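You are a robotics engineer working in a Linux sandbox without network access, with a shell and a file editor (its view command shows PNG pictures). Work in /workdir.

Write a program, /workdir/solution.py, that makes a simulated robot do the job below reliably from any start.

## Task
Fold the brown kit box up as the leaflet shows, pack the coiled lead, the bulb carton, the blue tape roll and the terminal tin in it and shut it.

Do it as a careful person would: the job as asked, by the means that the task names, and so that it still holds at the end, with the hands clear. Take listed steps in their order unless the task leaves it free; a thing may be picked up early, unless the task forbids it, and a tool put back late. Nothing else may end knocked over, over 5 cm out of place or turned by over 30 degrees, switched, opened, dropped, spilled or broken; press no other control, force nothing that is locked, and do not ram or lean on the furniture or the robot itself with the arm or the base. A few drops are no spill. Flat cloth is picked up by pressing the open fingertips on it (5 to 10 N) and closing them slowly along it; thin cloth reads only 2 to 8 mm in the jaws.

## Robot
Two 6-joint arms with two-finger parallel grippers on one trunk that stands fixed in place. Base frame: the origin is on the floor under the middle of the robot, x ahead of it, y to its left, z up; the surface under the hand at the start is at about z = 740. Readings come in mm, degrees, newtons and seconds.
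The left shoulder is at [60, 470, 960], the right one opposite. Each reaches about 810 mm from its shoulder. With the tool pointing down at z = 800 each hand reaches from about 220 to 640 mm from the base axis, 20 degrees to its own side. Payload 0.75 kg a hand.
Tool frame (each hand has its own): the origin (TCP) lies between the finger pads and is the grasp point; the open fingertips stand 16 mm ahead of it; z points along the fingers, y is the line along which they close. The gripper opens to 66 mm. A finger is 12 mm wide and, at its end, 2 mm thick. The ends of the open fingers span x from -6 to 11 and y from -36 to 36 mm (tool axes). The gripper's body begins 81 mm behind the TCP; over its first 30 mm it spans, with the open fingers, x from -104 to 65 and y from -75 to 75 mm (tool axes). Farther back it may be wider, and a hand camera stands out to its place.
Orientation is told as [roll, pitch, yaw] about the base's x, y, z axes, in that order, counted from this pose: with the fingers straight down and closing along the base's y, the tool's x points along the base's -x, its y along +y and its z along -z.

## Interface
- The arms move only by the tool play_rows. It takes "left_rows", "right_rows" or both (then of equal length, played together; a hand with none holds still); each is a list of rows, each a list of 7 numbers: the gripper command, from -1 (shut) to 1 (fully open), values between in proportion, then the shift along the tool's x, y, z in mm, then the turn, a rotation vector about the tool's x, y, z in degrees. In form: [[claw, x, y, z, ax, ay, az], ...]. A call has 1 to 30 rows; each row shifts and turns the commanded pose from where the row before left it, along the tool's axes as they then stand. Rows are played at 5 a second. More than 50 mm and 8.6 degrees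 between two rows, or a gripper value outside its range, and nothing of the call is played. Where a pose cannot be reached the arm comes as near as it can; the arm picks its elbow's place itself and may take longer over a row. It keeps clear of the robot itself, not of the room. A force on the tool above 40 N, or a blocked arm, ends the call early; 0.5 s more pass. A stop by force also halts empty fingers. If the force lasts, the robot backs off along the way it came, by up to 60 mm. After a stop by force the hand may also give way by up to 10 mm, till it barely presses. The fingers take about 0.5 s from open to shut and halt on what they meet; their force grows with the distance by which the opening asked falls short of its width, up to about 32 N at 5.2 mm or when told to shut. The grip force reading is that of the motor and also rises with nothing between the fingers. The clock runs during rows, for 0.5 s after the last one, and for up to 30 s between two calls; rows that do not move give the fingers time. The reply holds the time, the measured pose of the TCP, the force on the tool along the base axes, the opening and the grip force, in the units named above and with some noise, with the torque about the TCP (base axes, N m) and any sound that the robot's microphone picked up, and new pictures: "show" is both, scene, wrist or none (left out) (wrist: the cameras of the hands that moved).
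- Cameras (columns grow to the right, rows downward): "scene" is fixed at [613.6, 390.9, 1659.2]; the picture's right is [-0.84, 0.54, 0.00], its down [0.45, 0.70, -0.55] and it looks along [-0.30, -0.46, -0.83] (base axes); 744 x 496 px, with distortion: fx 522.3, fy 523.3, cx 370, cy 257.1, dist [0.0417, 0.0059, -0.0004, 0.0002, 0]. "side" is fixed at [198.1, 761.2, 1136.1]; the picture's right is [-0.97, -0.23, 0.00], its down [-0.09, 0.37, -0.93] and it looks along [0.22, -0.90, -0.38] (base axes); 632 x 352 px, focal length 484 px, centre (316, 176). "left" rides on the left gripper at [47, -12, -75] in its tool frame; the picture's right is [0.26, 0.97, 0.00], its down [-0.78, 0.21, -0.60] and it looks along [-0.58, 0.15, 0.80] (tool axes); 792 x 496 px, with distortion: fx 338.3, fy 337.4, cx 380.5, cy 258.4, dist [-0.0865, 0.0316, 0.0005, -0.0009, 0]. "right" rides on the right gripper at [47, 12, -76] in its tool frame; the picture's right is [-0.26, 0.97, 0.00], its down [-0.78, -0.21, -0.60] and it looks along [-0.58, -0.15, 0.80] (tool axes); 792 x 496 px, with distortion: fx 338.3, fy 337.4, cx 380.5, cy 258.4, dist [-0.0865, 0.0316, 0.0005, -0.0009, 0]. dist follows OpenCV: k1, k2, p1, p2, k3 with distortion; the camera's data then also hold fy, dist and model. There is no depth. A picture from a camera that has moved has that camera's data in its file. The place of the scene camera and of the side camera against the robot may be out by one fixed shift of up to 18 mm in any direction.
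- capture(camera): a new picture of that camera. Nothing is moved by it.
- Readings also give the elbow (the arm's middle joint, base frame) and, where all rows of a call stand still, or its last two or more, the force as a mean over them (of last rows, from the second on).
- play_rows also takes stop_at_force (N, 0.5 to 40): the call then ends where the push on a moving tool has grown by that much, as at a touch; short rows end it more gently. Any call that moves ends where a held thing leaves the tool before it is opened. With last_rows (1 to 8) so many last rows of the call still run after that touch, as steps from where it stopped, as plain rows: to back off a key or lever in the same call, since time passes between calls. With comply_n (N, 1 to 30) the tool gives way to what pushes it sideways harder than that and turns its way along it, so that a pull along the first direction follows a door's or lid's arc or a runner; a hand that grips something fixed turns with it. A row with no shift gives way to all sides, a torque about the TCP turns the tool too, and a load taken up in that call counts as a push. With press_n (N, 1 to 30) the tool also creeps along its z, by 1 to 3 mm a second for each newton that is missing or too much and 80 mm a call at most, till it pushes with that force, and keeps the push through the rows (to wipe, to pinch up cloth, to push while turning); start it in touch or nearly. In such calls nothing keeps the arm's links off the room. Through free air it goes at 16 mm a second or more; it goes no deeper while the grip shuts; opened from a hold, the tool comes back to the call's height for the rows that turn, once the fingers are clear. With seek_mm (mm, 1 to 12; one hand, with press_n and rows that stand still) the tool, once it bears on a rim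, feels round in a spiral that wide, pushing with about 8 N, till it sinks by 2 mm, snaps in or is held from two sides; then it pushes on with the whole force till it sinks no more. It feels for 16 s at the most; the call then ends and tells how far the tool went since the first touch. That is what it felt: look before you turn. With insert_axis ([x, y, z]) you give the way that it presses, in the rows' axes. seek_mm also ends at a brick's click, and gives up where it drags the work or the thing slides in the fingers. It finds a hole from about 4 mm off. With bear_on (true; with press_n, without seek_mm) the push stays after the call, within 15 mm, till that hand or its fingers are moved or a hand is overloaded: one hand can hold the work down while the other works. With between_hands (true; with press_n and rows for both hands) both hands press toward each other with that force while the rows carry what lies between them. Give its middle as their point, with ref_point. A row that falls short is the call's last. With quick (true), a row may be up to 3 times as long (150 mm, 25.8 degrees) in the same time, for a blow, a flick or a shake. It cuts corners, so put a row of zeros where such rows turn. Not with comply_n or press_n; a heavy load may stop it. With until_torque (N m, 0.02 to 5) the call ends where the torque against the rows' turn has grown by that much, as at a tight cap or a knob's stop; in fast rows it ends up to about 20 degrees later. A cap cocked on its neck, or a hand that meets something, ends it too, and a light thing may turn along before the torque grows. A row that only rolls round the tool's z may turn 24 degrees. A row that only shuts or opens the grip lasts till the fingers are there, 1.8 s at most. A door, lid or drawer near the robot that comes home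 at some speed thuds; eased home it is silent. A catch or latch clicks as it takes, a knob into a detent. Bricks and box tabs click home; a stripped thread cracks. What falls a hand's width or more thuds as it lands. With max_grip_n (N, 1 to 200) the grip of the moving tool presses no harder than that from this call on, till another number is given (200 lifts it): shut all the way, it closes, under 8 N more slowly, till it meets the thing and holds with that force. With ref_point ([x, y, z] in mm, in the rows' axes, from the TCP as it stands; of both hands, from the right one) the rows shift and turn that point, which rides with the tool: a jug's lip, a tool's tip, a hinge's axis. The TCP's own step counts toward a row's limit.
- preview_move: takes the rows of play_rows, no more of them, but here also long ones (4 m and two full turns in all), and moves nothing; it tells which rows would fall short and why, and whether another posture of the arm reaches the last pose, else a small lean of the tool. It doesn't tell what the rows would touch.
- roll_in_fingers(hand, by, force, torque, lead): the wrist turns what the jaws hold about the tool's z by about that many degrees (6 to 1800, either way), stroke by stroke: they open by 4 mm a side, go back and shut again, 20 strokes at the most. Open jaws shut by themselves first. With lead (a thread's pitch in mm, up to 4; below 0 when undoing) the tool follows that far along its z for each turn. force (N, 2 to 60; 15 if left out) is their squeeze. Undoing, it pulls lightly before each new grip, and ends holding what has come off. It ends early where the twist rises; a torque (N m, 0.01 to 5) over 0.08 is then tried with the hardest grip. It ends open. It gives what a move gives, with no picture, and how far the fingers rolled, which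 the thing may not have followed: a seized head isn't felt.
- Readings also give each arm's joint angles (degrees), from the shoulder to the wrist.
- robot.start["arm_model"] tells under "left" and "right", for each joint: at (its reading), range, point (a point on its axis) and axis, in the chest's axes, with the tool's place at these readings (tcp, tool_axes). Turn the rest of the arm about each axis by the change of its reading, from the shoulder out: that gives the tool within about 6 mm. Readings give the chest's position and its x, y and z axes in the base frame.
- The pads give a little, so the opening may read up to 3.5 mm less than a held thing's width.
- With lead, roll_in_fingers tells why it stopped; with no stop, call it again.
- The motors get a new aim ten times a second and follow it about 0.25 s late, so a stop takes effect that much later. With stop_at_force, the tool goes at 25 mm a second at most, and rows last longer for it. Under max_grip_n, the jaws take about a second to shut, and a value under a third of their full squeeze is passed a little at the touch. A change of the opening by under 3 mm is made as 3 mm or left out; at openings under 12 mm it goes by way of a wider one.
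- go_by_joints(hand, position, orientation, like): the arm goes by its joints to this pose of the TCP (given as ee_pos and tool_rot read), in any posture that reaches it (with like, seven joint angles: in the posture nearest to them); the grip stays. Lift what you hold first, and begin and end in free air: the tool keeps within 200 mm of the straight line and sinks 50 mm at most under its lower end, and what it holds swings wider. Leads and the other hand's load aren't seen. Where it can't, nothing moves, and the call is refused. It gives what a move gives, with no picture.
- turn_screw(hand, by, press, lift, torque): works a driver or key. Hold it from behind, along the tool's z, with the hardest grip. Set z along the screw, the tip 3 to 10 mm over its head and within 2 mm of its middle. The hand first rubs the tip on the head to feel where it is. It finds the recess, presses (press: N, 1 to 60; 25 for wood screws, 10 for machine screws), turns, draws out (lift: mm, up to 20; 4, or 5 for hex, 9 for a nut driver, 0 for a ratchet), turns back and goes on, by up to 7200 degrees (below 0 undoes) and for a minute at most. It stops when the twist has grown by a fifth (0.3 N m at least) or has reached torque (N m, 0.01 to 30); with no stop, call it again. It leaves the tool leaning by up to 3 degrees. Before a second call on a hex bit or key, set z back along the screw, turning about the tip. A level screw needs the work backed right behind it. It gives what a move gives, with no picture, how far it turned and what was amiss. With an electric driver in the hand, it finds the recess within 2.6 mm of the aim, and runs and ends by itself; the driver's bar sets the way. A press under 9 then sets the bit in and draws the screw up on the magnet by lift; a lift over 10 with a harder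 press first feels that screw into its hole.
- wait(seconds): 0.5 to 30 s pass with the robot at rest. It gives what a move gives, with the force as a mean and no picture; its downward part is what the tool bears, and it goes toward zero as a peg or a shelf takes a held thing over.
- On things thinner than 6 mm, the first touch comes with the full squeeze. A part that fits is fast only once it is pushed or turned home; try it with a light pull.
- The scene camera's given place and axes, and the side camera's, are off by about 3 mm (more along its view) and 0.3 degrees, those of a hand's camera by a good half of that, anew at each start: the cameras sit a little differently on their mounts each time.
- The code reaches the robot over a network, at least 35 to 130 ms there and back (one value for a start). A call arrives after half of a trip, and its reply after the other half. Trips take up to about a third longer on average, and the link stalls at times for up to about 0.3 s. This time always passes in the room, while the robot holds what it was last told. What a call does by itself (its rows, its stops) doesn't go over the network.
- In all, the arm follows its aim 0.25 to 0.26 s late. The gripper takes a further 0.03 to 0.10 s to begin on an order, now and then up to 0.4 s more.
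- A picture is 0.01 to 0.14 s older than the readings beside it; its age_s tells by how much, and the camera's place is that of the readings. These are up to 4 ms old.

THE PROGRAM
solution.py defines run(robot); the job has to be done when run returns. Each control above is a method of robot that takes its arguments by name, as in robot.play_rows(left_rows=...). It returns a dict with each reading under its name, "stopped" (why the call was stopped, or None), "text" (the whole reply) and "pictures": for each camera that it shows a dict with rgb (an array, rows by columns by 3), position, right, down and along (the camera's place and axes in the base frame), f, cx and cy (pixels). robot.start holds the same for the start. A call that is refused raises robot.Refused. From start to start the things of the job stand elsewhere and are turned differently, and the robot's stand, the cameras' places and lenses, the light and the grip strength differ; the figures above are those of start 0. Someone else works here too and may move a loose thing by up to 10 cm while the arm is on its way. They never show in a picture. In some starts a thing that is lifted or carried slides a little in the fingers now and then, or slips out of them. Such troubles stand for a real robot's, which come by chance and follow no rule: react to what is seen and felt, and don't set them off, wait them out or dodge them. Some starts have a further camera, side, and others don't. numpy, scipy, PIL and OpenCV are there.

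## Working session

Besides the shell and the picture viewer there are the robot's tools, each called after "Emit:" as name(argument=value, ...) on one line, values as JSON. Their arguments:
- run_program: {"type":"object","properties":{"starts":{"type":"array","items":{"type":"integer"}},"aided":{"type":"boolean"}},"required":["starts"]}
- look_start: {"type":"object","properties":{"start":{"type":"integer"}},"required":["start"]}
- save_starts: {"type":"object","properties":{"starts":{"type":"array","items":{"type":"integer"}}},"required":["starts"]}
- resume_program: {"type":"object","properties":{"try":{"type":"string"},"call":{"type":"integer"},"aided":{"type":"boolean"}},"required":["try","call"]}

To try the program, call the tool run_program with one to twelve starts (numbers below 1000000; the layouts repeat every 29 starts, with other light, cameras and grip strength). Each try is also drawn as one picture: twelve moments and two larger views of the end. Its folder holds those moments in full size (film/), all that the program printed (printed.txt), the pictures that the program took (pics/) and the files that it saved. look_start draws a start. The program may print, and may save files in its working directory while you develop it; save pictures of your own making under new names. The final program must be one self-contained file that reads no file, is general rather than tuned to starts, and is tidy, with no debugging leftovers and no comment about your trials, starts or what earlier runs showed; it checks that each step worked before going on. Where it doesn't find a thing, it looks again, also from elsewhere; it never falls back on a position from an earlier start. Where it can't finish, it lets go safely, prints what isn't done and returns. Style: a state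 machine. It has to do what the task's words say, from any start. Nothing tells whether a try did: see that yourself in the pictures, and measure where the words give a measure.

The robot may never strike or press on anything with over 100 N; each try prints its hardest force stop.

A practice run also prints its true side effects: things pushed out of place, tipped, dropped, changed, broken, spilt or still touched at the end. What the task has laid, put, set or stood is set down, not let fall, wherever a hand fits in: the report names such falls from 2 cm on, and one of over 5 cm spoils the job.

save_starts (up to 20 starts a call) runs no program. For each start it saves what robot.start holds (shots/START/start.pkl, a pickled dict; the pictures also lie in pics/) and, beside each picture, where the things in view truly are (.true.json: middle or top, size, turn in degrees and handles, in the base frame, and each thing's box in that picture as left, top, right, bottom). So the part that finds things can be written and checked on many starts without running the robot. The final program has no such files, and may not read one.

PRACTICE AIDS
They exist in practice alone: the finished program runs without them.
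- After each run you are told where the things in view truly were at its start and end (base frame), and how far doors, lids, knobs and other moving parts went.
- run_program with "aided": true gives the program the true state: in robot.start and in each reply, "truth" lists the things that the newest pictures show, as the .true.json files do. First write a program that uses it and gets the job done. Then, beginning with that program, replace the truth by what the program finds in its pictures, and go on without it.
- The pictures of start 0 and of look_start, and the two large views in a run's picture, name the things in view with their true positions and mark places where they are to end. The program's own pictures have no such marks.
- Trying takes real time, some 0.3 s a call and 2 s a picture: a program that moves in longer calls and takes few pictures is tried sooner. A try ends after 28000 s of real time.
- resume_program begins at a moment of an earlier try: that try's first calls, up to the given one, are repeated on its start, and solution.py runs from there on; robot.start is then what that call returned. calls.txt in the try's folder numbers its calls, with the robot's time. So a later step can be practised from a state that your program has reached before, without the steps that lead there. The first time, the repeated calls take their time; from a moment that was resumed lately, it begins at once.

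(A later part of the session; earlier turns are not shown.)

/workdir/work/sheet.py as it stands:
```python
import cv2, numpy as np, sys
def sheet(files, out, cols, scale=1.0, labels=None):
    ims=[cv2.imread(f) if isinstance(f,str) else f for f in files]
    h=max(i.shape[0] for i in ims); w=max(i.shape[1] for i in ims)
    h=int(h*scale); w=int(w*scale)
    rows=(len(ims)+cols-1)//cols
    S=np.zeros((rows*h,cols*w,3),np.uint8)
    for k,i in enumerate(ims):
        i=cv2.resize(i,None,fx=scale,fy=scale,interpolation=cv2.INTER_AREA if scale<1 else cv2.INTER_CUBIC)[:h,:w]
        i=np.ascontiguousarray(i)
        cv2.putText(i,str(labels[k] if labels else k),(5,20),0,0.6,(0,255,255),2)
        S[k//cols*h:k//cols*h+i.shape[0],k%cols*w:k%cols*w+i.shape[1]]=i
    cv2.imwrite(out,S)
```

```bash
cd /workdir && cat src/c_vision.py src/d_hands.py
```

```text
# ---------------------------------------------------------------- pictures

CAMERA_PLACE = {"left": vec(43.2, -12.3, -90.8), "right": vec(43.2, 12.3, -90.8)}


def grid(xs, ys, z):
    x, y = np.meshgrid(xs, ys, indexing="ij")
    return np.stack([x, y, np.full(x.shape, float(z))], -1)


def contrast(colour, a, b):
    return (colour[..., a] - colour[..., b]) / (colour[..., a] + colour[..., b] + 0.02)


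def hue(c):
    """0 for yellow, 1 for red; highlights and shadows leave it as it is."""
    return (c[..., 0] - c[..., 1]) / np.maximum(c[..., 0] - c[..., 2], 0.01)


def is_card(c):
    return (contrast(c, 0, 2) > 0.17) & (abs(hue(c) - 0.5) < 0.15) & (c[..., 0] > 0.15)


def is_table(c):
    return (c.min(-1) > 0.55) & (np.ptp(c, axis=-1) < 0.13 * c.max(-1))


class View:
    """One picture of a hand's camera. Its colours are scaled so that the table top is (1, 1, 1)."""

    def __init__(self, shot, arm):
        self.hand = arm.hand
        self.focal, self.centre = vec(shot["f"], shot.get("fy", shot["f"])), vec(shot["cx"], shot["cy"])
        self.dist = np.array(shot.get("dist", [0.0] * 5), float)
        u, _, v = np.linalg.svd(np.column_stack([shot["right"], shot["down"], shot["along"]]))
        self.on_hand = pose(CAMERA_PLACE[arm.hand], arm.reading[:3, :3].T @ u @ v)
        self.q = inverse(arm.hand, pose(shot["position"], u @ v) @ inv(self.on_hand))[0]
        self.pose = self.camera(arm.base, arm.offset, arm.mount)
        self.image = cv2.GaussianBlur(np.asarray(shot["rgb"], np.float32), (0, 0), 0.8)
        seen = self.colours(self.project(grid(range(260, 640, 10), range(-600, 600, 10), TABLE_Z))).reshape(-1, 3)
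        grey = seen[(np.ptp(seen, axis=1) < 0.2 * seen.max(1)) & (seen[:, 1] > 0.6 * arm.white[1])]
        white = np.median(grey[grey[:, 1] >= 0.65 * np.percentile(grey[:, 1], 95)], 0) if len(grey) > 100 else arm.white
        arm.white = arm.white if arm.white.any() else white
        self.image /= np.maximum(white, 1)

    def camera(self, base, offset, mount):
        return base @ forward(self.hand, self.q + offset) @ self.on_hand @ mount

    def project(self, points, camera=None):
        camera = self.pose if camera is None else camera
        X = (np.asarray(points, float) - camera[:3, 3]) @ camera[:3, :3]
        depth = np.maximum(X[..., 2], 1e-3)
        x, y = np.clip(X[..., 0] / depth, -3, 3), np.clip(X[..., 1] / depth, -3, 3)
        k1, k2, p1, p2 = self.dist[:4]
        r = np.minimum(x * x + y * y, 2.5)
        k = 1 + k1 * r + k2 * r * r
        return np.stack([x * k + 2 * p1 * x * y + p2 * (r + 2 * x * x),
                         y * k + p1 * (r + 2 * y * y) + 2 * p2 * x * y], -1) * self.focal + self.centre

    def on_plane(self, uv, z):
        K = np.array([[self.focal[0], 0, self.centre[0]], [0, self.focal[1], self.centre[1]], [0, 0, 1]])
        ray = self.pose[:3, :3] @ [*cv2.undistortPoints(np.array([[uv]], float), K, self.dist)[0, 0], 1]
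        return self.pose[:3, 3] + ray * (z - self.pose[2, 3]) / min(ray[2], -1e-3)

    def colours(self, uv):
        return np.stack([sample(self.image[..., k], uv) for k in range(3)], -1)

    def card_map(self):
        """1 on card, -1 beside it, 0 where a hand or a thing may hide it."""
        bare = (self.image.min(-1) > 0.5) & (abs(contrast(self.image, 0, 2) - 0.03) < 0.11)
        return is_card(self.image) - cv2.morphologyEx(bare.astype(np.float32), cv2.MORPH_OPEN, np.ones((13, 13)))


def sample(image, uv):
    return map_coordinates(image, [uv[..., 1], uv[..., 0]], order=1)


def normals(along):
    return along[:, ::-1] * [1, -1] / (norm(along, axis=1)[:, None] + 1e-9)


def nudge(x):
    return pose(x[:3], turn(x[3:6]))


# ---------------------------------------------------------------- seeing the box

def panel_samples():
    """Points round and on the panels, as (panel's number, x, y, z); those round them also with their direction."""
    rim, along, faces = [], [], []
    for k, (_, _, _, outline) in enumerate(PANELS.values()):
        corners = np.array(outline, float)
        for a, b in zip(corners, np.roll(corners, -1, 0)):
            for p in np.linspace(a, b, 2 + int(norm(b - a) / 6))[:-1]:
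                rim.append([k, *p, 0])
                along.append([0, *unit(b - a), 0] if min(norm(p - a), norm(p - b)) > 2 else [0] * 4)
        faces += [[k, *p] for p in grid(np.arange(-133, 140, 19), np.arange(-188, 345, 19), 0).reshape(-1, 3)
                  if cv2.pointPolygonTest(corners.astype(np.float32), tuple(p[:2]), False) > 0]
    return np.array(rim), np.array(along), np.array(faces)


RIM, RIM_ALONG, FACES = panel_samples()


def placed(samples, angles):
    """Where such points are in the box's frame at these crease angles."""
    T = np.array([folded(name, angles) for name in PANELS])[samples[:, 0].astype(int)]
    return np.einsum("nij,nj->ni", T[:, :3, :3], samples[:, 1:]) + T[:, :3, 3]


def silhouette(view, camera, angles):
    """The picture that the box covers, for a camera pose in the box's frame."""
    mask = np.zeros(view.image.shape[:2], np.uint8)
    for z in (0, CARD):
        uv = np.round(view.project(placed(RIM + [0, 0, 0, z], angles), camera) * 8).astype(np.int32)
        for k in range(len(PANELS)):
            cv2.fillPoly(mask, [uv[RIM[:, 0] == k]], 1, shift=3)
    return mask.astype(np.float32)


def find_rim(view, camera, angles, reach):
    """Points of the box's expected outline, where each is really seen, and the outward direction there."""
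    mask, rim, along = silhouette(view, camera, angles), RIM[RIM_ALONG.any(1)], RIM_ALONG[RIM_ALONG.any(1)]
    uv, top, ahead = (view.project(placed(rim + d, angles), camera) for d in (0, [0, 0, 0, CARD], along))
    across = normals(ahead - uv)
    across *= np.where(sample(mask, uv + 4 * across) > sample(mask, uv - 4 * across), -1, 1)[:, None]
    outer = ((top - uv) * across).sum(1) > 0
    rim[outer, 3], uv[outer] = CARD, top[outer]
    keep = (sample(mask, uv + 2 * across) + sample(mask, uv + 6 * across) < 0.3) & (sample(mask, uv - 4 * across) > 0.9)
    rim, uv, across = rim[keep], uv[keep], across[keep]
    steps = np.arange(-reach - 3, reach + 3.01, 0.5)
    colour = view.colours(uv[:, None] + across[:, None] * steps[:, None])
    brown, tint = colour[..., 0] - colour[..., 2], contrast(colour, 0, 2)
    fall = (brown[:, :-4] - brown[:, 4:])[:, 4:-4]
    fall[~is_card(colour[:, :-12]) | (colour[:, 12:].max(-1) < 0.4) | (tint[:, :-12] - tint[:, 12:] < 0.1)] = 0
    k, i = np.clip(fall.argmax(1), 1, fall.shape[1] - 2), np.arange(len(uv))
    a, b, c = fall[i, k - 1], fall[i, k], fall[i, k + 1]
    found = (b > 0.04) & (b >= a) & (b >= c) & (a > 0) & (c > 0)
    offset = steps[k + 6] + 0.25 * (a - c) / (a - 2 * b + c - 1e-9)
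    return rim[found], (uv + across * offset[:, None])[found], across[found]


def rim_misses(view, camera, angles, rim, uv, across):
    return ((view.project(placed(rim, angles), camera) - uv) * across).sum(1)


def search_box(views, box, angles, shift, twist):
    """The pose within this shift and twist at which the most of the box falls on card."""
    points, best = placed(FACES, angles), (-np.inf, box)
    shifts = grid(*[np.arange(-shift, shift + 1, 13)] * 2, 0).reshape(-1, 1, 3)
    maps = [cv2.blur(v.card_map(), (9, 9)) for v in views]
    for yaw in np.arange(-twist, twist + 1, 6):
        turned = box @ pose([0, 0, 0], rz(yaw))
        score = sum(sample(m, v.project(apply(turned, points) + shifts)).sum(1) for v, m in zip(views, maps))
        if score.max() > best[0]:
            best = score.max(), shifted(turned, *shifts[score.argmax(), 0])
    return best[1]


# How the back wall, the lid and its flap may stand on the way from open to shut.
LID_STATES = ([{"back": back, "lid": lid, "flap": 45} for back in range(0, 89, 8) for lid in range(0, back + 1, 8) if 2 * lid >= back - 16]
              + [{"back": 88, "lid": lid, "flap": 90} for lid in (72, 80, 86, 92)])


def search_angles(views, box, angles, name):
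    """The crease angles at which the box's silhouette covers the card best, trying all that this panel may have."""
    maps = [v.card_map() for v in views]

    def score(option):
        covered = sum((silhouette(v, inv(box) @ v.pose, {**angles, **option}) * m).sum() for v, m in zip(views, maps))
        return covered - abs(option[name] - angles.get(name, 0))
    return {**angles, **max(LID_STATES if name == "lid" else [{name: a} for a in range(0, 116, 5)], key=score)}


def track_box(views, box, angles, reaches=(24, 12, 6, 4)):
    """Fits the box's pose and its bent creases to its outline; also tells how many points of that agree."""
    bent = [name for name in angles if angles[name]]

    def unpack(x):
        return box @ pose([x[0], x[1], 0], rz(x[2])), {**angles, **{name: angles[name] + d for name, d in zip(bent, x[3:])}}

    def misses(x):
        T, A = unpack(x)
        return np.concatenate([rim_misses(v, inv(T) @ v.pose, A, *rim) for v, rim in zip(views, rims)]) / 3

    x = np.zeros(3 + len(bent))
    for reach in reaches:
        T, A = unpack(x)
        rims = [find_rim(v, inv(T) @ v.pose, A, reach) for v in views]
        x, r = robust_fit(misses, x, [20, 20, 5] + [4] * len(bent), max(0.4, reach / 15), 4)
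    return *unpack(x), int((abs(r) < 0.7).sum())


def disagreement(views, box, angles):
    """The share of the box's silhouette on which the pictures show no card, plus the share of its card that lies outside it."""
    bare, stray, area = 1, 0, 1
    for view in views:
        seen, mask = view.card_map(), silhouette(view, inv(box) @ view.pose, angles)
        patches = cv2.connectedComponents(cv2.morphologyEx((seen > 0).astype(np.uint8), cv2.MORPH_OPEN, np.ones((9, 9))))[1]
        own = np.isin(patches, patches[(mask > 0) & (patches > 0)])
        bare += (mask * (seen < 0)).sum()
        stray += (own & (cv2.dilate(mask, np.ones((17, 17))) == 0)).sum()
        area += (mask * (seen != 0)).sum()
    return (bare + stray) / area


# ---------------------------------------------------------------- calibrating the arms on the flat blank

# The silhouette of an open finger: for each edge its ends and its outward direction.
FINGER_EDGES = np.array([((-4.6, 32.5, -2), (-18.3, 36.2, -40), (-1, 0, 0)),
                         ((-3.7, 32.5, -0.8), (3.7, 32.5, -0.8), (0, -1, 1)),
                         ((5.7, 35.4, -3), (12.6, 47.7, -35), (1, 0, 0))])


def mount_from_fingers(view):
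    """The shift of a hand's camera on its mount, from where it sees its open fingers."""
    edges = np.concatenate([FINGER_EDGES, FINGER_EDGES * [1, -1, 1]])
    points, along, outward = np.array([(a + s * (b - a), unit(b - a), out)
                                       for a, b, out in edges for s in np.linspace(0, 1, 8)]).transpose(1, 0, 2)
    x = np.zeros(3)
    for reach in (25, 12, 5):
        uv, ahead, beside = (view.project(points + d, view.on_hand @ pose(x)) for d in (0, along, outward))
        across = normals(ahead - uv)
        across *= np.sign((across * (beside - uv)).sum(1))[:, None]
        steps = np.arange(-reach, reach + 0.01, 0.5)
        light = view.colours(uv[:, None] + across[:, None] * steps[:, None]).max(-1)
        rise = (light[:, 4:] - light[:, :-4]) * (light[:, :-4] < 0.45)
        seen, found = uv + across * steps[rise.argmax(1) + 2][:, None], rise.max(1) > 0.1
        x, _ = robust_fit(lambda x: ((view.project(points, view.on_hand @ pose(x)) - seen) * across).sum(1)[found],
                             x, [3] * 3, reach / 5)
    return x


def lock_on(view, box):
    """The points of the flat blank's outline that a picture shows, wherever its camera really is."""
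    camera, x = inv(box) @ view.pose, np.zeros(6)
    for reach in (40, 24, 14, 8, 4):
        rim = find_rim(view, camera @ nudge(x), {}, reach)
        x, r = robust_fit(lambda x: rim_misses(view, camera @ nudge(x), {}, *rim), x, [20] * 3 + [4] * 3, max(0.6, reach / 6))
    return [part[abs(r) < 1.5] for part in rim]


def calibrate(views, box):
    """Fits the errors of each arm's stand, joints and camera, and the blank's pose; also counts the pictures that agree."""
    rims = [lock_on(v, search_box([v], box, {}, 78, 6)) for v in views]
    shifts = {h: np.median([mount_from_fingers(v) for v in views if v.hand == h], 0) for h in HANDS}

    def unpack(x):
        errors = {h: (pose(shoulder(h)) @ nudge(part) @ pose(-shoulder(h)), part[6:12], pose(shifts[h]) @ nudge(part[12:]))
                  for h, part in zip(HANDS, x[3:].reshape(2, 18))}
        return errors, box @ pose([x[0], x[1], 0], rz(x[2]))

    def cameras(x):
        errors, blank = unpack(x)
        return [inv(blank) @ v.camera(*errors[v.hand]) for v in views]

    def misses(x):
        return [rim_misses(v, camera, {}, *rim) / 3 for v, camera, rim in zip(views, cameras(x), rims)]

    x, spread = np.zeros(39), [40, 40, 5] + ([3, 3, 3, 0.3, 0.3, 0.01] + [1.5] * 6 + [0.4] * 3 + [0.2] * 3) * 2
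    for reach in (12, 5, 4):
        x, _ = robust_fit(lambda x: np.concatenate(misses(x)), x, spread, 0.5)
        rims = [find_rim(v, camera, {}, reach) for v, camera in zip(views, cameras(x))]
    agree = [v.hand for v, r in zip(views, misses(x)) if (abs(r) < 0.4).sum() > max(30, 0.7 * len(r))]
    return *unpack(x), min(agree.count(h) for h in HANDS)


# ---------------------------------------------------------------- seeing the table and the things on it

def find_table_edge(views):
    """A frame on the table's near edge, its y along that edge, or None."""
    xs, ys, seen = np.arange(190, 320, 0.5), np.arange(-450, 451, 10), []
    for view in views:
        colour = view.colours(view.project(grid(xs, ys, TABLE_Z)))
        beyond = np.lib.stride_tricks.sliding_window_view(is_table(colour), 40, 0).all(-1)[6:]
        rise = (colour[4:, :, 2] - colour[:-4, :, 2])[:len(beyond)] * beyond
        seen += [(xs[k + 2], y) for k, y, step in zip(rise.argmax(0), ys, rise.max(0)) if step > 0.1]
    if len(seen) < 30:
        return None
    x, y = np.array(seen).T
    lines = grid(xs, np.arange(-0.1, 0.1, 0.002), 0).reshape(-1, 3)
    at, slope, _ = lines[(abs(lines[:, :1] + lines[:, 1:2] * y - x) < 1.5).sum(1).argmax()]
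    near = abs(at + slope * y - x) < 2.5
    if near.sum() < 30 or np.ptp(y[near]) < 250:
        return None
    slope, at = np.polyfit(y[near], x[near], 1)
    return pose([at, 0, TABLE_Z], rz(-atand(slope, 1)))


Kind = namedtuple("Kind", "length width band slot shows")  # band: the heights between which it shows its colour
ITEMS = {
    "coiled lead": Kind(54, 54, (5, 17), (-31, -29), lambda c: (c.max(-1) < 0.42) & (contrast(c, 0, 2) < 0.15)),
    "bulb carton": Kind(60, 30, (0, 28), (38, -29), lambda c: (hue(c) < 0.33) & (c[..., 0] - c[..., 2] > 0.33)),
    "blue tape roll": Kind(54, 54, (0, 19), (-31, 36), lambda c: contrast(c, 2, 0) > 0.2),
    "terminal tin": Kind(48, 48, (15, 21), (33, 36), lambda c: (hue(c) > 0.75) & (c[..., 0] - c[..., 1] > 0.25))}
COMPASS = np.array([(cosd(a), sind(a)) for a in range(0, 360, 10)])


def item_corners(kind):
    ring = COMPASS if kind.length == kind.width else np.array([(1, 1), (1, -1), (-1, 1), (-1, -1)])
    return np.array([(x * kind.length / 2, y * kind.width / 2, z) for x, y in ring for z in kind.band])


def find_item(view, kind):
    """The poses at which this picture shows such a thing, each with how badly its outline fits, in mm."""
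    mask = cv2.morphologyEx(kind.shows(view.image).astype(np.uint8), cv2.MORPH_CLOSE, np.ones((7, 7)))
    mask = cv2.morphologyEx(mask, cv2.MORPH_OPEN, np.ones((3, 3)))
    corners, found = item_corners(kind), []
    for contour in cv2.findContours(mask, cv2.RETR_EXTERNAL, cv2.CHAIN_APPROX_NONE)[0]:
        hull = cv2.convexHull(contour)[:, 0]
        if len(contour) < 40 or hull.min() < 2 or (hull.max(0) > np.array(mask.shape[::-1]) - 3).any():
            continue
        extent = (hull @ COMPASS.T).max(0) + 0.5
        middle = view.on_plane((hull.min(0) + hull.max(0)) / 2, TABLE_Z + np.mean(kind.band))
        scale = norm(middle - view.pose[:3, 3]) / view.focal[0]
        if not 0.6 < (extent[:18] + extent[18:]).max() * scale / kind.length < 2.2 or middle[0] > 780:
            continue

        def at(x):
            return pose([middle[0] + x[0], middle[1] + x[1], TABLE_Z], rz(x[2]))

        def misses(x):
            return ((view.project(apply(at(x), corners)) @ COMPASS.T).max(0) - extent) * scale

        yaw = min(range(-90, 90, 15), key=lambda a: norm(misses([0, 0, a])))
        x, r = robust_fit(misses, [0, 0, yaw], [30, 30, 300], 2.0)
        found.append((float(np.sqrt(np.mean(r ** 2))), at(x)))
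    return found


def best_sighting(views, kind, near=None):
    """The pose of a thing from the picture in which it fits best, or None."""
    seen = [(misfit + norm(T[:3, 3] - v.pose[:3, 3]) / 200, T) for v in views for misfit, T in find_item(v, kind)
            if misfit < 3.5 and (near is None or norm((T - near)[:2, 3]) < 140)]
    return min(seen, key=lambda s: s[0])[1] if seen else None


def bare_spots(views):
    """Places on the table with nothing on it for a hand's width round them."""
    points = grid(np.arange(200, 700, 5), np.arange(-640, 641, 5), TABLE_Z)
    bare = np.any([is_table(v.colours(v.project(points))) for v in views], 0).astype(np.uint8)
    bare = np.pad(cv2.morphologyEx(bare, cv2.MORPH_CLOSE, np.ones((2, 2))), 1)
    room = 5 * cv2.distanceTransform(bare, cv2.DIST_L2, 5)[1:-1, 1:-1]
    return points[::2, ::2][room[::2, ::2] > 55]


# ---------------------------------------------------------------- hand poses

def hand_pose(point, along, closing=None, camera=None):
    """A hand pose from the fingers' direction and either their closing line or the camera's side."""
    z = unit(along)
    y = np.cross(z, camera) if closing is None else np.asarray(closing, float)
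    y = unit(y - z * (y @ z))
    return pose(point, np.column_stack([np.cross(y, z), y, z]))


def toward(heading, dip):
    return vec(cosd(heading) * cosd(dip), sind(heading) * cosd(dip), -sind(dip))


def aimed(point, heading, dip, roll=0.0):
    """A hand pose; with no roll the fingers close level and the camera is underneath."""
    return hand_pose(point, toward(heading, dip), camera=toward(heading, dip + 90)) @ pose([0, 0, 0], rz(roll))


def outer_finger(name, T):
    """Which finger (its sign along the hand's y) is outside or under a panel; T is in the box's frame."""
    return math.copysign(1, T[:3, 1] @ vec(*PANELS[name][2], -1))


def by_outer_finger(name, point, R):
    """The pose of the open hand whose outer finger ends at this point."""
    return pose(point, R) @ pose([0, -outer_finger(name, R) * OPEN / 2, 0])


def panel_point(name, along, out, up):
    """A point given from a panel's crease: along it, outward and upward."""
    _, crease, outward, _ = PANELS[name]
    return vec(*crease, 0) + along * np.abs([outward[1], outward[0], 0]) + out * vec(*outward, 0) + up * UP


def depth_of(name):
    _, crease, outward, outline = PANELS[name]
    return ((np.array(outline) - crease) @ outward).max()


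def finger_face(side):
    """Points along the edges of a finger, from its end."""
    return np.array([(x + dx * s, side * (y + dy * s), -s) for s in range(80)
                     for x, dx in ((-6, -0.37), (4, 0.26)) for y, dy in ((0, 0), (1.5, 0.43))])


def behind(name, angle, radius, along, R):
    """The hand pose at which the outer finger bears on a panel's outer face or on its edge."""
    outward = vec(*PANELS[name][2], 0)
    u, n = outward * cosd(angle) + UP * sind(angle), UP * cosd(angle) - outward * sind(angle)
    finger = finger_face(outer_finger(name, R)) @ R.T
    clear = (finger @ n)[radius + finger @ u <= depth_of(name)].max() + CARD / 2
    return by_outer_finger(name, panel_point(name, along, 0, CARD / 2) + radius * u - clear * n, R)


def swing(hand, A, B):
    """A straight way from A to B on which the hand turns as its joints would take it."""
    a, b = inverse(hand, A)[0], inverse(hand, B)[0]
    steps = np.linspace(0, 1, 2 + int(abs(b - a).max() / 12))[1:]
    return [pose(blend(A, B, s)[:3, 3], forward(hand, a + s * (b - a))[:3, :3]) for s in steps]


def raised(T, height):
    """T, but at least this high above the table."""
    return shifted(T, 0, 0, max(0.0, TABLE_Z + height - T[2, 3]))


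def pressed_angle(name, T):
    """The angle to which the open hand at T (in the box's frame) has pressed a panel with its outer finger."""
    points = apply(T, finger_face(outer_finger(name, T)) + [0, outer_finger(name, T) * OPEN / 2, 0]) - panel_point(name, 0, 0, CARD / 2)
    out, up = points @ vec(*PANELS[name][2], 0), points[:, 2]
    radius = np.hypot(out, up)
    angles = np.degrees(np.arctan2(up, out) + CARD / 2 / radius)
    return angles[radius <= max(depth_of(name), radius.min())].max()


def within_reach(hand, T):
    """T, drawn toward the shoulder till the arm gets there and the hand stays clear of the table's far end."""
    back = unit((shoulder(hand) - T[:3, 3]) * [1, 1, 0])
    while (inverse(hand, T)[1] < 5 or apply(T, [-125, 0, -130])[0] > 650) and norm((T[:3, 3] - shoulder(hand))[:2]) > 250:
        T = shifted(T, *(5 * back))
    return T


def heading_from(hand, point):
    return atand(*(point - shoulder(hand))[1::-1])


def pointing(hand, point):
    """The hand pose that puts the fingertips on a point, leaning as far as the reach needs."""
    return aimed(point, heading_from(hand, point), np.interp(norm((point - shoulder(hand))[:2]), [300, 550, 700], [90, 80, 48]))


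def survey_poses(hand, target):
    """Five quite different hand poses from which the camera sees a point."""
    s = SIGN[hand]
    for out, side, roll, distance in ((10, 25, 70, 270), (35, 15, -20, 230), (5, 0, -50, 300), (-5, -25, -110, 250),
                                      (25, -25, 20, 240)):
        R = rz(heading_from(hand, target)) @ ry(-out) @ rx(s * side) @ rz(s * roll) @ np.diag([-1.0, 1.0, -1.0])
        yield within_reach(hand, pose(target - R @ (unit([-0.35, 0, 0.93]) * distance + CAMERA_PLACE[hand]), R))


HAND_CORNERS = np.array([(-108, 0, -108), (61, 0, -87), (0, 75, -88), (0, -75, -88)])


def in_the_way(T, gap, points):
    """Whether any of these points lies in or between the fingers of a hand at T."""
    x, y, z = apply(inv(T), points).T
    return ((z < 2) & (abs(y) < gap / 2 + 4 - 0.43 * z) & (x > 0.37 * z - 9) & (x < 7 - 0.26 * z)).any()


def item_grasps(arm, item, kind):
    """Poses at which an arm can take a thing, the best first, each with the thing's width and a cost."""
    if kind.length == kind.width:
        sides = [(heading_from(arm.hand, item[:3, 3]) + a, kind.width, abs(wrap(a)) / 60) for a in range(0, 360, 15)]
    else:  # the pads turn a block square as they close
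        sides = [(yaw_of(item) + a, kind.length, 30) for a in (90, 270)]
        sides += [(yaw_of(item) + a + twist, kind.width, 2 * abs(twist)) for a in (0, 180) for twist in (0, 20, -20, 35, -35)]
    options = sorted((extra + abs(tilt) + 2 * abs(lean), heading, width, tilt, lean) for heading, width, extra in sides
                     for tilt in range(-50, 51, 5) for lean in (0, 8, -8, 16, -16) if width < 50 or not lean)
    for cost, heading, width, tilt, lean in options:
        R = aimed([0, 0, 0], heading, 90 - tilt)[:3, :3] @ rx(lean)
        T = pose(item[:3, 3] + UP * (7 + 28 * abs(sind(lean))) + R[:, 2] * [4, 4, 0], R)
        if arm.reaches(T, shifted(T, 0, 0, 70)) and apply(T, HAND_CORNERS)[:, 2].min() > TABLE_Z + 24:
            yield T, width, cost
```

```bash
cd /workdir && cat work/env.py work/ed.py work/sum.sh; ls work; cat src/z*.py 2>/dev/null | head -150; cat work/build.py
```

```text
import sys,pickle,glob,json,os
exec(''.join(open(f).read() for f in sorted(glob.glob('/workdir/src/[a-y]_*.py'))))
from sheet import sheet
np.set_printoptions(precision=1,suppress=True,linewidth=200)
def start(i): return pickle.load(open(f'/workdir/shots/{i}/start.pkl','rb'))
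def truth0(i):
    th={}
    for f in glob.glob(f'/workdir/shots/{i}/pics/000_*.true.json'):
        for t in json.load(open(f))['things']: th[t['name']]=t
    return th
exec(open('/workdir/work/geom.py').read())

def load(f):
    v=View.__new__(View); v.__dict__.update(pickle.load(open(f[:-4]+'.pkl','rb'))); v.file=f
    v.image=cv2.imread(f[:-4]+'.jpg')[:,:,::-1].astype(np.float32)/160
    return v
def rundir(run): return sorted(glob.glob(f'/workdir/runs/{run}*'))[-1]
def views(run,pat='',lo=0,hi=9999):
    return [load(f) for f in sorted(glob.glob(f'{rundir(run)}/v/*{pat}*.pkl')) if lo<=int(os.path.basename(f)[:4])<=hi]
def bgr(v): return np.clip(v.image*170,0,255).astype(np.uint8)[:,:,::-1].copy()
def overlay(v,box,angles,im=None,c=(0,255,0)):
    im=bgr(v) if im is None else im
    uv=v.project(apply(box,placed(RIM,angles)))
    for k in range(len(PANELS)): cv2.polylines(im,[np.round(uv[RIM[:,0]==k]).astype(np.int32)],True,c,1)
    return im
def tile(ims,cols=3,w=528,out='/workdir/work/a.png',labels=None):
    ims=[cv2.resize(i,(w,w*496//792),interpolation=cv2.INTER_AREA) for i in ims]
    for i,l in zip(ims,labels or []): cv2.putText(i,str(l),(4,14),0,0.45,(0,0,0),3); cv2.putText(i,str(l),(4,14),0,0.45,(255,255,255),1)
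    ims+=[np.zeros_like(ims[0])]*(-len(ims)%cols)
    cv2.imwrite(out,np.vstack([np.hstack(ims[i:i+cols]) for i in range(0,len(ims),cols)]))
def label(v): return os.path.basename(v.file)[:-4]
def xyy(T): return vec(T[0,3],T[1,3],atand(T[1,0],T[0,0]))
def classes(v):
    im=(np.clip(v.image*110,0,255)).astype(np.uint8)[:,:,::-1].copy()
    for f,c in [(is_table,(200,200,200)),(is_card,(60,120,180))]+list(zip([k.shows for k in ITEMS.values()],[(90,0,90),(0,255,255),(255,0,0),(0,0,255)])): im[f(v.image)]=c
    return im
import os
os.chdir('/workdir')
A,Bx,C,D,U,DEV=('src/a_core.py','src/b_box.py','src/c_vision.py','src/d_hands.py','src/u_job.py','work/dev.py')
def sub(f,a,b):
    s=open(f).read(); assert s.count(a)==1,(f,a,s.count(a)); open(f,'w').write(s.replace(a,b))
def between(f,a,b,new):
    s=open(f).read(); assert s.count(a)==1,(f,a,s.count(a)); i=s.index(a); j=s.index(b,i); open(f,'w').write(s[:i]+new+s[j:])
#!/bin/bash
# sum.sh N : compact summary of the last N runs
for d in $(ls -d /workdir/runs/* | tail -${1:-1}); do echo "== $d"; python3 - $d/dev.txt <<'P'
import sys,re
step=''
for l in open(sys.argv[1]):
    l=l.rstrip()
    if l.startswith('['): step=l.split(']')[0]+']'; continue
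    if l.startswith('   look'):
        m=re.search(r'moved \[(.*?)\]',l); e=re.search(r'err \[(.*?)\]',l); t=re.findall(r"'(\d+)/([\d.]+)'",l)
        mv=[abs(float(x)) for x in m.group(1).split()]; er=[abs(float(x)) for x in e.group(1).split()] if e else [0,0,0]
        if len(t)==1 and max(er[:2])<9 and er[2]<1.6 and (max(mv[:2])<14 or step[1:3]=='04') and int(t[0][0])>70 and float(t[0][1])<0.045: continue
    if l.startswith('   item'):
        v=[[float(x) for x in g.split()] for g in re.findall(r'\[(.*?)\]',l)]
        if len(v)==4 and max(abs(a-b) for a,b in zip(v[0]+v[2],v[1]+v[3]))<10: continue
    if 'stops so far' in l: continue
    print(step,l.strip()[:210])
P
grep -v "^$" $d/printed.txt | tail -1 | cut -c1-150; done
a.png
build.py
cal.pkl
cal2.pkl
cal3.py
d.sh
dev.py
dry.py
e1.py
e10.py
e11.py
e12.py
e13.py
e14.py
e15.py
e16.py
e17.py
e18.py
e19.py
e2.py
e20.py
e21.py
e22.py
e23.py
e24.py
e25.py
e26.py
e27.py
e28.py
e3.py
e4.py
e5.py
e6.py
e7.py
e8.py
e9.py
ed.py
env.py
errm.py
flat.py
fr2.py
fric.py
geo.py
geom.py
hm.py
items.py
last.sh
lay.py
lib0.py
old
old_vision.py
ortho.py
plat.py
refine.py
s.png
sheet.py
snap.py
stiff.py
sum.sh
t.py
t0.py
t1.py
t2.py
t3.py
t4.py
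t5.py
t6.py
template.png
tips.py
vs.py
"""build.py final | build.py 'PYTHON SETTINGS' [runs/NNN/ck_name.pkl]"""
import sys,glob,base64,pickle
src=''.join(open(f).read() for f in sorted(glob.glob('/workdir/src/[a-y]_*.py')))
if sys.argv[1]!='final':
    st='';call=0
    if len(sys.argv)>2:
        raw=open(sys.argv[2],'rb').read(); st=base64.b64encode(raw).decode(); d=pickle.loads(raw); call=d['call']
        print('resume',sys.argv[2].split('/')[-2],'call',call,d['state'])
    src+=f'\nSTATE={st!r}\nCALL0={call}\n'+open('/workdir/work/dev.py').read()+'\n'+sys.argv[1]+'\n'
compile(src,'solution.py','exec')
open('/workdir/solution.py','w').write(src)
```

```bash
cd /workdir && cat work/dev.py; bash work/sum.sh 12 | grep -E "^==|look" | cut -c1-200 | head -70
```

```text
# ================================================================ DEV
import pickle, os, base64, time, sys, traceback
np.set_printoptions(precision=1, suppress=True, linewidth=200)
_LOG, _TRACE = open("dev.txt", "w"), open("trace.txt", "w")
def trace(*a): print(*a, file=_TRACE, flush=True)
def log(*a): print(*a, file=_LOG, flush=True); trace(*a)
KEYS = {"left side": ("side", -1), "right side": ("side", 1), "left front ear": ("ear", -1, -1), "right front ear": ("ear", 1, -1), "left back ear": ("ear", -1, 1), "right back ear": ("ear", 1, 1),
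        "front wall": "front", "wall top": "top", "inner wall": "inner", "back wall": "back", "lid": "lid", "lid flap": "flap", "left lid wing": ("wing", -1), "right lid wing": ("wing", 1)}
def abbr(k): return k if isinstance(k, str) else k[0][0].upper() + "fn"[k[1] > 0] + ("" if len(k) < 3 else "FB"[k[2] > 0])
DRY, JOB, SPY, TAG, SNAP = False, None, None, "", set()
def mirrored_now(): return JOB is not None and isinstance(JOB.rig.robot, Mirror)
def callers(skip=("f", "follow", "_send", "_carry", "_rec", "send", "move", "<lambda>", "<genexpr>", "<listcomp>", "play_rows", "work", "run", "wrapped", "_picture", "capture", "callers", "_look")):
    out, f = [], sys._getframe()
    while f and f.f_code.co_name != "work":
        if f.f_code.co_name not in skip: out.append(f.f_code.co_name)
        f = f.f_back
    return out[::-1]
class Spy:
    def __init__(s, robot):
        s.robot, s.start, s.n, s.th, s.t = robot, robot.start, CALL0, {}, 0
        s.Refused = robot.Refused
        s.see(robot.start)
    def see(s, r):
        s.t = r.get("time_s", s.t)
        for t in r.get("truth", []): s.th[t["name"]] = dict(t, n=s.n)
    def __getattr__(s, k):
        def f(**kw):
            r = getattr(s.robot, k)(**kw); s.n += 1; s.see(r)
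            for line in r.get("text", "").split("\n"):
                if line and not line.startswith(("time_s", "left_", "right_", "chest", "capture", "picture", "truth", "stopped", "taken", "right joints", "left joints")): log("   TEXT", s.n, line[:150])
            if r.get("stopped"): log("   STOPPED", s.n, r["stopped"])
            return r
        return f
def true_pose(name):
    t = SPY.th.get(name)
    if t is None: return None
    m = mirrored_now()
    return pose([t["centre"][0], t["centre"][1] * (-1 if m else 1), TABLE_Z], rz(180 - t["yaw"] if m else t["yaw"]))
def true_angles(fresh=0):
    out = {}
    for n, k in KEYS.items():
        t = SPY.th.get("brown kit box " + n)
        if t and t["n"] >= fresh: out[(k[0], -k[1], *k[2:]) if mirrored_now() and not isinstance(k, str) else k] = t["now"]
    return out
def xyy(T): return vec(T[0, 3], T[1, 3], yaw_of(T))
def say_angles(fresh):
    new = true_angles(fresh)
    return " ".join(f"{abbr(k)}={a:.0f}" + "?" * (k not in new) for k, a in true_angles().items() if abs(a) > 2.5)
def _picture(rig, c, _p=Rig.picture):
    v = _p(rig, c); os.makedirs("v", exist_ok=True)
    f = f"v/{SPY.n:04d}_{'-'.join(callers()[:2])}_{c}".replace(" ", "_")
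    if not DRY:
        cv2.imwrite(f + ".jpg", (np.clip(v.image * 160, 0, 255)).astype(np.uint8)[:, :, ::-1], [1, 97, cv2.IMWRITE_JPEG_SAMPLING_FACTOR, cv2.IMWRITE_JPEG_SAMPLING_FACTOR_444])
        pickle.dump(dict({k: x for k, x in v.__dict__.items() if k != "image"}, box=JOB.box, angles=dict(JOB.angles), true_box=true_pose("brown kit box"), true_angles=true_angles(),
                         items={n: true_pose(n) for n in ITEMS}), open(f + ".pkl", "wb"))
    return v
Rig.picture = _picture
def _send(rig, rows, _s=Rig.send, **o):
    try: _s(rig, rows, **o)
    finally:
        Bx = inv(JOB.box) if JOB.box is not None else np.eye(4); c = callers()
        trace(f"  {SPY.n} {'.'.join(c)}", *[f"| {'FB'[h == B]} {(Bx @ rig.arm[h].at)[:3, 3]} m{Bx[:3, :3] @ rig.arm[h].miss} w{rig.arm[h].width:.1f}" for h in rows])
    if SNAP & set(c) and "settle" not in c and "look" not in c and not DRY:
        os.makedirs("v", exist_ok=True); n = SPY.n
        for h in [h for h in rows if h in SNAP] or rows:
            cv2.imwrite(f"v/{n:04d}_snap-{c[-1]}_{h}.jpg", rig.robot.capture(camera=h)["pictures"][h]["rgb"][:, :, ::-1])
        T = true_pose("brown kit box"); trace("      true", xyy(inv(JOB.box) @ T) if T is not None else "", "tilt", SPY.th.get("brown kit box", {}).get("tilt"), say_angles(n + 1))
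Rig.send = _send
def _look(self, *unsure, _l=Bench.look, **kw):
    n = SPY.n
    if DRY:
        list(self.views_from([(h, self.lookout(h)) for h in ((B,) if self.handle is not None else kw.get("hands", HANDS))])); return
    before = self.box
    try: _l(self, *unsure, **kw)
    finally:
        T = true_pose("brown kit box")
        log(f"   look {SPY.n}: moved {xyy(inv(before) @ self.box)}", f"err {xyy(inv(T) @ self.box)}" if T is not None else "", *[f"{abbr(k)}~{self.angles.get(k, 0):.0f}" for k in unsure], LAST, "|", say_angles(n + 1))
        LAST.clear()
Bench.look = _look
LAST = []
def track_box(*a, _t=track_box):
    r = _t(*a); _t.n = r[2]; return r
def disagreement(*a, _d=disagreement, _t=track_box.__kwdefaults__["_t"]):
    r = _d(*a); LAST.append(f"{_t.n}/{r:.3f}"); return r
def calibrate(*a, _c=calibrate):
    r = _c(*a); T = true_pose("brown kit box"); log("   cal", r[2], xyy(inv(T) @ r[1]) if T is not None else "", *[r[0][h][1] for h in HANDS]); return r
def _carry(self, name, *a, _c=Bench.carry_item):
    before = xyy(self.items[name]); T = true_pose(name)
    _c(self, name, *a); T2 = true_pose(name)
    log("   item", name, before[:2], "true", xyy(T)[:2] if T is not None else "", "->", xyy(self.items[name])[:2], "true", xyy(T2)[:2] if T2 is not None else "")
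Bench.carry_item = _carry
def wrap_step(state, step):
    def wrapped(job):
        if state == STOP: raise SystemExit
        name = f"{list(STEPS).index(state):02d}" + (f"_{job.attempt}" if job.attempt else "")
        pickle.dump(dict(call=SPY.n, state=state, mirror=mirrored_now(), clicks=job.rig.clicks, truth=SPY.th, arms={h: dict(a.__dict__) for h, a in job.arm.items()},
                         data={k: v for k, v in job.__dict__.items() if k not in ("rig", "arm", "views", "faults")}), open(f"ck_{name}.pkl", "wb"))
        log(f"[{name} @{SPY.n} {SPY.t:.0f}s] {state}")
        try: return step(job)
        except Trouble as e:
            log("   TROUBLE", SPY.n, e, [f.name for f in traceback.extract_tb(e.__traceback__)][1:-1])
            if HALT or DRY: raise SystemExit
            raise
    return wrapped
STOP, HALT = None, False
def _rec(self, _r=Bench.recover):
    try: _r(self)
    except Trouble as e: log("   TROUBLE in recover", SPY.n, e); raise
Bench.recover = _rec
def _survey(self, _s=Job.survey_table):
    _s(self); log("   edge", xyy(self.edge), *[f"{n.split()[-1]} {(xyy(T) - xyy(true_pose(n)))[:2]}" for n, T in self.items.items() if true_pose(n) is not None], len(self.spots))
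STEPS["survey the table"] = _survey
def begin(robot):
    global JOB, SPY
    SPY = Spy(robot); JOB = job = Job(SPY)
    if not STATE: return job, list(STEPS)[0]
    st = pickle.loads(base64.b64decode(STATE))
    if st["mirror"]: job.rig.mirror()
    for h, a in job.arm.items(): a.__dict__.update(st["arms"][h])
    job.__dict__.update(st["data"]); job.rig.clicks = st["clicks"]; SPY.th = {**st["truth"], **SPY.th}
    return job, st["state"]
def run(robot):
    job, state = begin(robot)
    for k in STEPS: STEPS[k] = wrap_step(k, STEPS[k])
    try: work(job, state); log("END", SPY.n, f"{SPY.t:.0f}s", say_angles(SPY.n - 3), *[f"{n.split()[-1]} {xyy(inv(true_pose('brown kit box')) @ true_pose(n))[:2]}" for n in ITEMS if true_pose(n) is not None])
    except SystemExit: pass
== /workdir/runs/053_start59
[05 @140 245s] look 160: moved [-14.2  19.5 -11.2] err [ 1.5  1.6 -0.4] ['176/0.005'] | Sn=-6 top=4
[05_1 @160 282s] look 196: moved [-25.7  12.9  -8.2] err [1.6 1.5 0.3] ['191/0.006'] | Sn=-6 top=4
[12_2 @479 897s] look 510: moved [  3.  -20.4   1.4] err [ 2.9  1.2 -0.3] ['360/0.010'] | Sf=90? Sn=90? EfF=90 EnF=90 EfB=86 EnB=77 front=90 top=71 inner=105
[12_4 @553 999s] look 591: moved [  3.7 -20.4   1.4] err [3.8 1.5 0.2] ['365/0.010'] | Sf=90? Sn=89? EfF=90 EnF=90 EfB=86 EnB=77 front=90 top=72 inner=104
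== /workdir/runs/053_start61
[22 @553 1123s] look 578: moved [-18.8  57.6   2.3] err [-17.4 158.6   0.7] ['184/0.009'] | Sf=90 Sn=89 EfF=90? EnF=90? EfB=89 EnB=86 front=90? top=78 inner=101? back=44 lid=70 flap=53 Wf=94 Wn=89
[22 @553 1123s] look 633: moved [ -26.5 -240.8   -5.8] err [ 0.2 -3.9 -0.1] lid~14 ['83/0.298', '138/0.196', '531/0.025'] | Sf=90 Sn=89 EfF=90 EnF=90 EfB=88 EnB=81 front=90 top=78 inner=101 back=13 li
[22_1 @639 1255s] look 692: moved [-24.7  61.6   1.4] err [-17.4 161.8   0.7] ['180/0.006'] | Sf=90 Sn=89 EfF=90? EnF=90? EfB=89 EnB=86 front=90? top=78 inner=101? back=43 lid=70 flap=46 Wf=94 Wn=89
[22_1 @639 1255s] look 749: moved [ -13.  -230.5   -3.6] err [-2.3 -2.3  0.1] lid~26 ['87/0.180', '521/0.025'] | Sf=90 Sn=89 EfF=90 EnF=90 EfB=88 EnB=81 front=90 top=78 inner=100 back=16 lid=31 flap=4
[22_2 @755 1430s] look 814: moved [-3.5 58.6  2.5] err [  5.  150.3   0.2] ['175/0.005'] | Sf=90 Sn=89 EfF=90? EnF=90? EfB=89 EnB=87 front=90? top=79 inner=100? back=55 lid=62 flap=46 Wf=94 Wn=88
[22_2 @755 1430s] look 870: moved [ -41.5 -232.3   -2.8] err [ 0.1 -2.3  0.3] lid~23 ['171/0.315', '304/0.209', '766/0.024'] | Sf=90 Sn=89 EfF=90 EnF=90 EfB=89 EnB=81 front=90 top=79 inner=100 back=16
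[22_3 @876 1609s] look 933: moved [-6.6 37.3  1.2] err [  2.1 135.8   0.2] ['217/0.010'] | Sf=90 Sn=89 EfF=90? EnF=90? EfB=89 EnB=86 front=90? top=80 inner=99? back=46 lid=68 flap=46 Wf=93 Wn=85
[22_3 @876 1609s] look 971: moved [ 0.  0. -0.] err [-62.3 233.5  23.2] lid~62 ['202/0.182', '347/0.089'] | Sf=90 Sn=89 EfF=90 EnF=90 EfB=89 EnB=82 front=90 top=80 inner=99 back=26 lid=37 flap=49 Wf=9
== /workdir/runs/053_start62
[22 @555 1077s] look 579: moved [-20.3  54.2  -0.3] err [-14.8 154.8  -0.5] ['180/0.009'] | Sf=90 Sn=89 EfF=90? EnF=90? EfB=86 EnB=86 front=90? top=77 inner=102? back=44 lid=70 flap=52 Wf=93 Wn=90
[22 @555 1077s] look 634: moved [ -25.1 -246.6   -1.6] err [-0.1 -3.6 -0.1] lid~21 ['169/0.264', '214/0.235', '606/0.030'] | Sf=90 Sn=89 EfF=90 EnF=90 EfB=85 EnB=82 front=90 top=77 inner=102 back=12 l
[22_1 @640 1202s] look 688: moved [-4.1 54.1 -0.5] err [  3.4 155.6   0.2] ['106/0.007'] | Sf=89 Sn=89 EfF=90? EnF=90? EfB=86 EnB=86 front=90? top=78 inner=102? back=44 lid=70 flap=46 Wf=92 Wn=90
[22_1 @640 1202s] look 707: moved [0. 0. 0.] err [ 68.9 198.4   2.2] lid~62 ['134/0.193', '512/0.112', '542/0.104'] | Sf=89? Sn=89 EfF=90 EnF=90 EfB=85 EnB=83 front=90 top=78 inner=102 back=22 lid=35 
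[22_1 @640 1202s] look 721: moved [0. 0. 0.] err [ 68.9 198.4   2.2] lid~62 ['95/0.317', '510/0.111', '533/0.103'] | Sf=89? Sn=89 EfF=90 EnF=90 EfB=85? EnB=83 front=90 top=78 inner=102 back=22 lid=35 
[22_1 @640 1202s] look 735: moved [0. 0. 0.] err [ 68.9 198.4   2.2] lid~62 ['92/0.317', '522/0.107', '543/0.104'] | Sf=89? Sn=89 EfF=90 EnF=90 EfB=85? EnB=83 front=90 top=78 inner=102 back=22 lid=35 
== /workdir/runs/053_start67
[22 @590 1153s] look 614: moved [-0.1 52.4  2.1] err [  5.8 158.8  -0.5] ['179/0.007'] | Sf=90 Sn=89 EfF=90? EnF=90? EfB=87 EnB=86 front=90? top=78 inner=101? back=43 lid=70 flap=54 Wf=92 Wn=90
[22 @590 1153s] look 634: moved [ 0. -0.  0.] err [ 59.  203.1  -1.5] lid~62 ['200/0.180', '594/0.102'] | Sf=90 Sn=88 EfF=90 EnF=90 EfB=85 EnB=80 front=90 top=78 inner=101 back=18 lid=32 flap=94 Wf=92
[22 @590 1153s] look 648: moved [ 0. -0.  0.] err [ 59.  203.1  -1.5] lid~62 ['77/0.373', '215/0.180', '592/0.102'] | Sf=90 Sn=88 EfF=90 EnF=90 EfB=85 EnB=80 front=90 top=78 inner=101 back=18 lid=32 f
[22 @590 1153s] look 662: moved [ 0. -0.  0.] err [ 59.  203.1  -1.5] lid~62 ['202/0.178', '601/0.102'] | Sf=90 Sn=88 EfF=90 EnF=90 EfB=85 EnB=80 front=90 top=78 inner=101 back=18 lid=32 flap=94 Wf=92
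[22 @590 1153s] look 676: moved [ 0. -0.  0.] err [ 59.  203.1  -1.5] lid~62 ['83/0.381', '215/0.179', '599/0.102'] | Sf=90 Sn=88 EfF=90 EnF=90 EfB=85 EnB=80 front=90 top=78 inner=101 back=18 lid=32 f
== /workdir/runs/053_start68
[22 @544 1070s] look 570: moved [ 11.7 -79.9   4.9] err [ 4.8 -1.5  0.5] ['137/0.044'] | Sf=90 Sn=89 EfF=90? EnF=90? EfB=84 EnB=42 front=90? top=80 inner=99 lid=19 flap=64? Wf=93 Wn=92
[22_1 @623 1181s] look 680: moved [ -7.1 -43.4   3.5] err [ 4.6 -1.3 -0.2] ['117/0.094', '191/0.033'] | Sf=90 Sn=89 EfF=90 EnF=90 EfB=84 EnB=44 front=90 top=86 inner=93 lid=10? flap=64? Wf=93? Wn=92?
[22_2 @737 1337s] look 797: moved [  2.6 -78.6   0.9] err [ 6.5 13.8 -0.2] ['110/0.056'] | Sf=90 Sn=89 EfF=90? EnF=90? EfB=84 EnB=62 front=90? top=86 inner=93 lid=15 flap=68? Wf=93 Wn=92
[22_2 @737 1337s] look 845: moved [ -3.  -14.5  -0.4] err [ 3.5 -0.7 -0.6] lid~0 ['420/0.049'] | Sf=90 Sn=89 EfF=90 EnF=90 EfB=84 EnB=62 front=90 top=86 inner=93 lid=15 flap=68 Wf=93 Wn=92
[22_3 @851 1490s] look 907: moved [ 0.  0. -0.] err [  2.1 126.1  -0.8] ['90/0.072', '122/0.066'] | Sf=90 Sn=89 EfF=90? EnF=90? EfB=84 EnB=54 front=90? top=86 inner=94? lid=10 flap=68 Wf=93 Wn=92
[22_3 @851 1490s] TROUBLE 907 the box isn't to be seen ['shut', '_look']
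[22_3 @851 1490s] look 922: moved [ 0.  0. -0.] err [  2.1 126.1  -0.8] lid~62 ['225/0.170'] | Sf=90 Sn=89 EfF=90 EnF=90 EfB=84 EnB=54 front=90 top=86 inner=94 lid=10 flap=68 Wf=93 Wn=92
== /workdir/runs/053_start69
== /workdir/runs/053_start70
[22 @526 1041s] look 550: moved [ 13.  -99.5   3.4] err [-4.5  5.8  0.7] ['108/0.023'] | Sf=89 Sn=89 EfF=90? EnF=90? EfB=85 EnB=67 front=90? top=84 inner=95 back=6 flap=65? Wf=92 Wn=92
[22_1 @603 1151s] look 659: moved [  4.5 -92.5   0.7] err [-1.8  2.9 -1. ] ['78/0.088', '165/0.031'] | Sf=89 Sn=89 EfF=90? EnF=90? EfB=85 EnB=67 front=90? top=87 inner=92 flap=65? Wf=92 Wn=92
[22_2 @713 1306s] look 769: moved [   2.5 -103.2   -0. ] err [-2.   2.6 -0.4] ['159/0.036'] | Sf=89 Sn=89 EfF=90? EnF=90? EfB=85 EnB=61 front=90? top=87 inner=92 back=3 flap=65? Wf=92 Wn=92
[22_3 @823 1460s] look 885: moved [  2.9 -99.5   0. ] err [-1.3  3.1 -0.3] ['83/0.094', '171/0.048'] | Sf=89 Sn=89 EfF=90? EnF=90? EfB=84 EnB=61 front=90? top=86 inner=93 back=3 flap=65? Wf=92 Wn=92
[22_4 @939 1617s] look 995: moved [  4.  -85.9   0.9] err [-2.5 18.3 -0.2] ['81/0.059'] | Sf=89 Sn=89 EfF=90? EnF=90? EfB=84 EnB=59 front=90? top=86 inner=93 back=3 flap=65? Wf=92 Wn=92
[22_4 @939 1617s] look 1044: moved [ -1.6 -15.6  -0.3] err [-4.2  2.8 -0.6] lid~0 ['347/0.021'] | Sf=89 Sn=89 EfF=90 EnF=90 EfB=84 EnB=59 front=90 top=86 inner=93 back=3 flap=65 Wf=92 Wn=92
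== /workdir/runs/053_start71
== /workdir/runs/053_start72
[05 @125 234s] look 148: moved [ 29.7  25.3 -18.4] err [ 5.8 -4.3  0.8] ['192/0.010'] | Sn=-6
[05_1 @148 277s] look 198: moved [ 43.9  19.6 -20.3] err [ 5.4 -4.6  0. ] ['186/0.011'] | Sn=-8
[05_2 @198 366s] look 259: moved [ 0.  0. -0.] err [ 171.9 -357.   173.6] [] | Sn=-9? front=4? top=3? back=4? lid=4?
[05_2 @198 366s] look 273: moved [ 0.  0. -0.] err [ 171.9 -357.   173.6] [] | Sn=-9? front=4? top=3? back=4? lid=4?
== /workdir/runs/053_start76
[22 @614 1187s] look 637: moved [ 2.4 53.5  2.2] err [ 11.5 157.9  -0.4] ['183/0.007'] | Sn=89 Sf=89 EnF=90? EfF=90? EnB=86 EfB=86 front=90? top=77 inner=102? back=44 lid=70 flap=52 Wn=93 Wf=93
[22 @614 1187s] look 699: moved [ 0.  0. -0.] err [ 41.4 177.3  -1.4] lid~92 ['182/0.268', '557/0.098', '549/0.097'] | Sn=88 Sf=89 EnF=90 EfF=90 EnB=82 EfB=84? front=90 top=77 inner=102 back=19 lid=35
[22 @614 1187s] TROUBLE 699 the box isn't to be seen ['shut', '_look']
[22 @614 1187s] look 713: moved [ 0.  0. -0.] err [ 41.4 177.3  -1.4] lid~92 ['177/0.273', '582/0.098', '530/0.098'] | Sn=88 Sf=89 EnF=90 EfF=90 EnB=82 EfB=84 front=90 top=77 inner=102 back=19 lid=35 
[22 @614 1187s] look 727: moved [ 0.  0. -0.] err [ 41.4 177.3  -1.4] lid~92 ['182/0.272', '578/0.098', '528/0.096'] | Sn=88 Sf=89 EnF=90 EfF=90 EnB=82 EfB=84? front=90 top=77 inner=102 back=19 lid=35
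[22 @614 1187s] look 741: moved [ 0.  0. -0.] err [ 41.4 177.3  -1.4] lid~92 ['181/0.269', '582/0.098', '549/0.096'] | Sn=88 Sf=89 EnF=90 EfF=90 EnB=82 EfB=84? front=90 top=77 inner=102 back=19 lid=35
[22 @614 1187s] look 755: moved [ 0.  0. -0.] err [ 41.4 177.3  -1.4] lid~92 ['202/0.271', '586/0.099', '535/0.097'] | Sn=88 Sf=89 EnF=90 EfF=90 EnB=82 EfB=84? front=90 top=77 inner=102 back=19 lid=35
== /workdir/runs/053_start77
[22 @563 1088s] look 587: moved [ 0.8 62.7  0.4] err [  2.5 158.9   1.4] ['163/0.007'] | Sn=89 Sf=89 EnF=90? EfF=90? EnB=86 EfB=87 front=90? top=79 inner=100? back=46 lid=68 flap=53 Wn=91 Wf=93
[22 @563 1088s] look 606: moved [0. 0. 0.] err [ 66.9 205.6  -0.6] lid~62 ['241/0.196', '576/0.090'] | Sn=89 Sf=89 EnF=90 EfF=90 EnB=83 EfB=85 front=90 top=79 inner=100 back=20 lid=34 flap=85 Wn=91 Wf
[22 @563 1088s] look 620: moved [0. 0. 0.] err [ 66.9 205.6  -0.6] lid~62 ['173/0.199', '622/0.091'] | Sn=89 Sf=89 EnF=90 EfF=90 EnB=83 EfB=85 front=90 top=79 inner=100 back=20 lid=34 flap=85 Wn=91 Wf
[22 @563 1088s] look 634: moved [0. 0. 0.] err [ 66.9 205.6  -0.6] lid~62 ['269/0.160', '553/0.089'] | Sn=89 Sf=89 EnF=90 EfF=90 EnB=83 EfB=85 front=90 top=79 inner=100 back=20 lid=34 flap=85 Wn=91 Wf
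[22 @563 1088s] look 648: moved [0. 0. 0.] err [ 66.9 205.6  -0.6] lid~62 ['248/0.194', '629/0.090'] | Sn=89 Sf=89 EnF=90 EfF=90 EnB=83 EfB=85 front=90 top=79 inner=100 back=20 lid=34 flap=85 Wn=91 Wf
== /workdir/runs/053_start83
```

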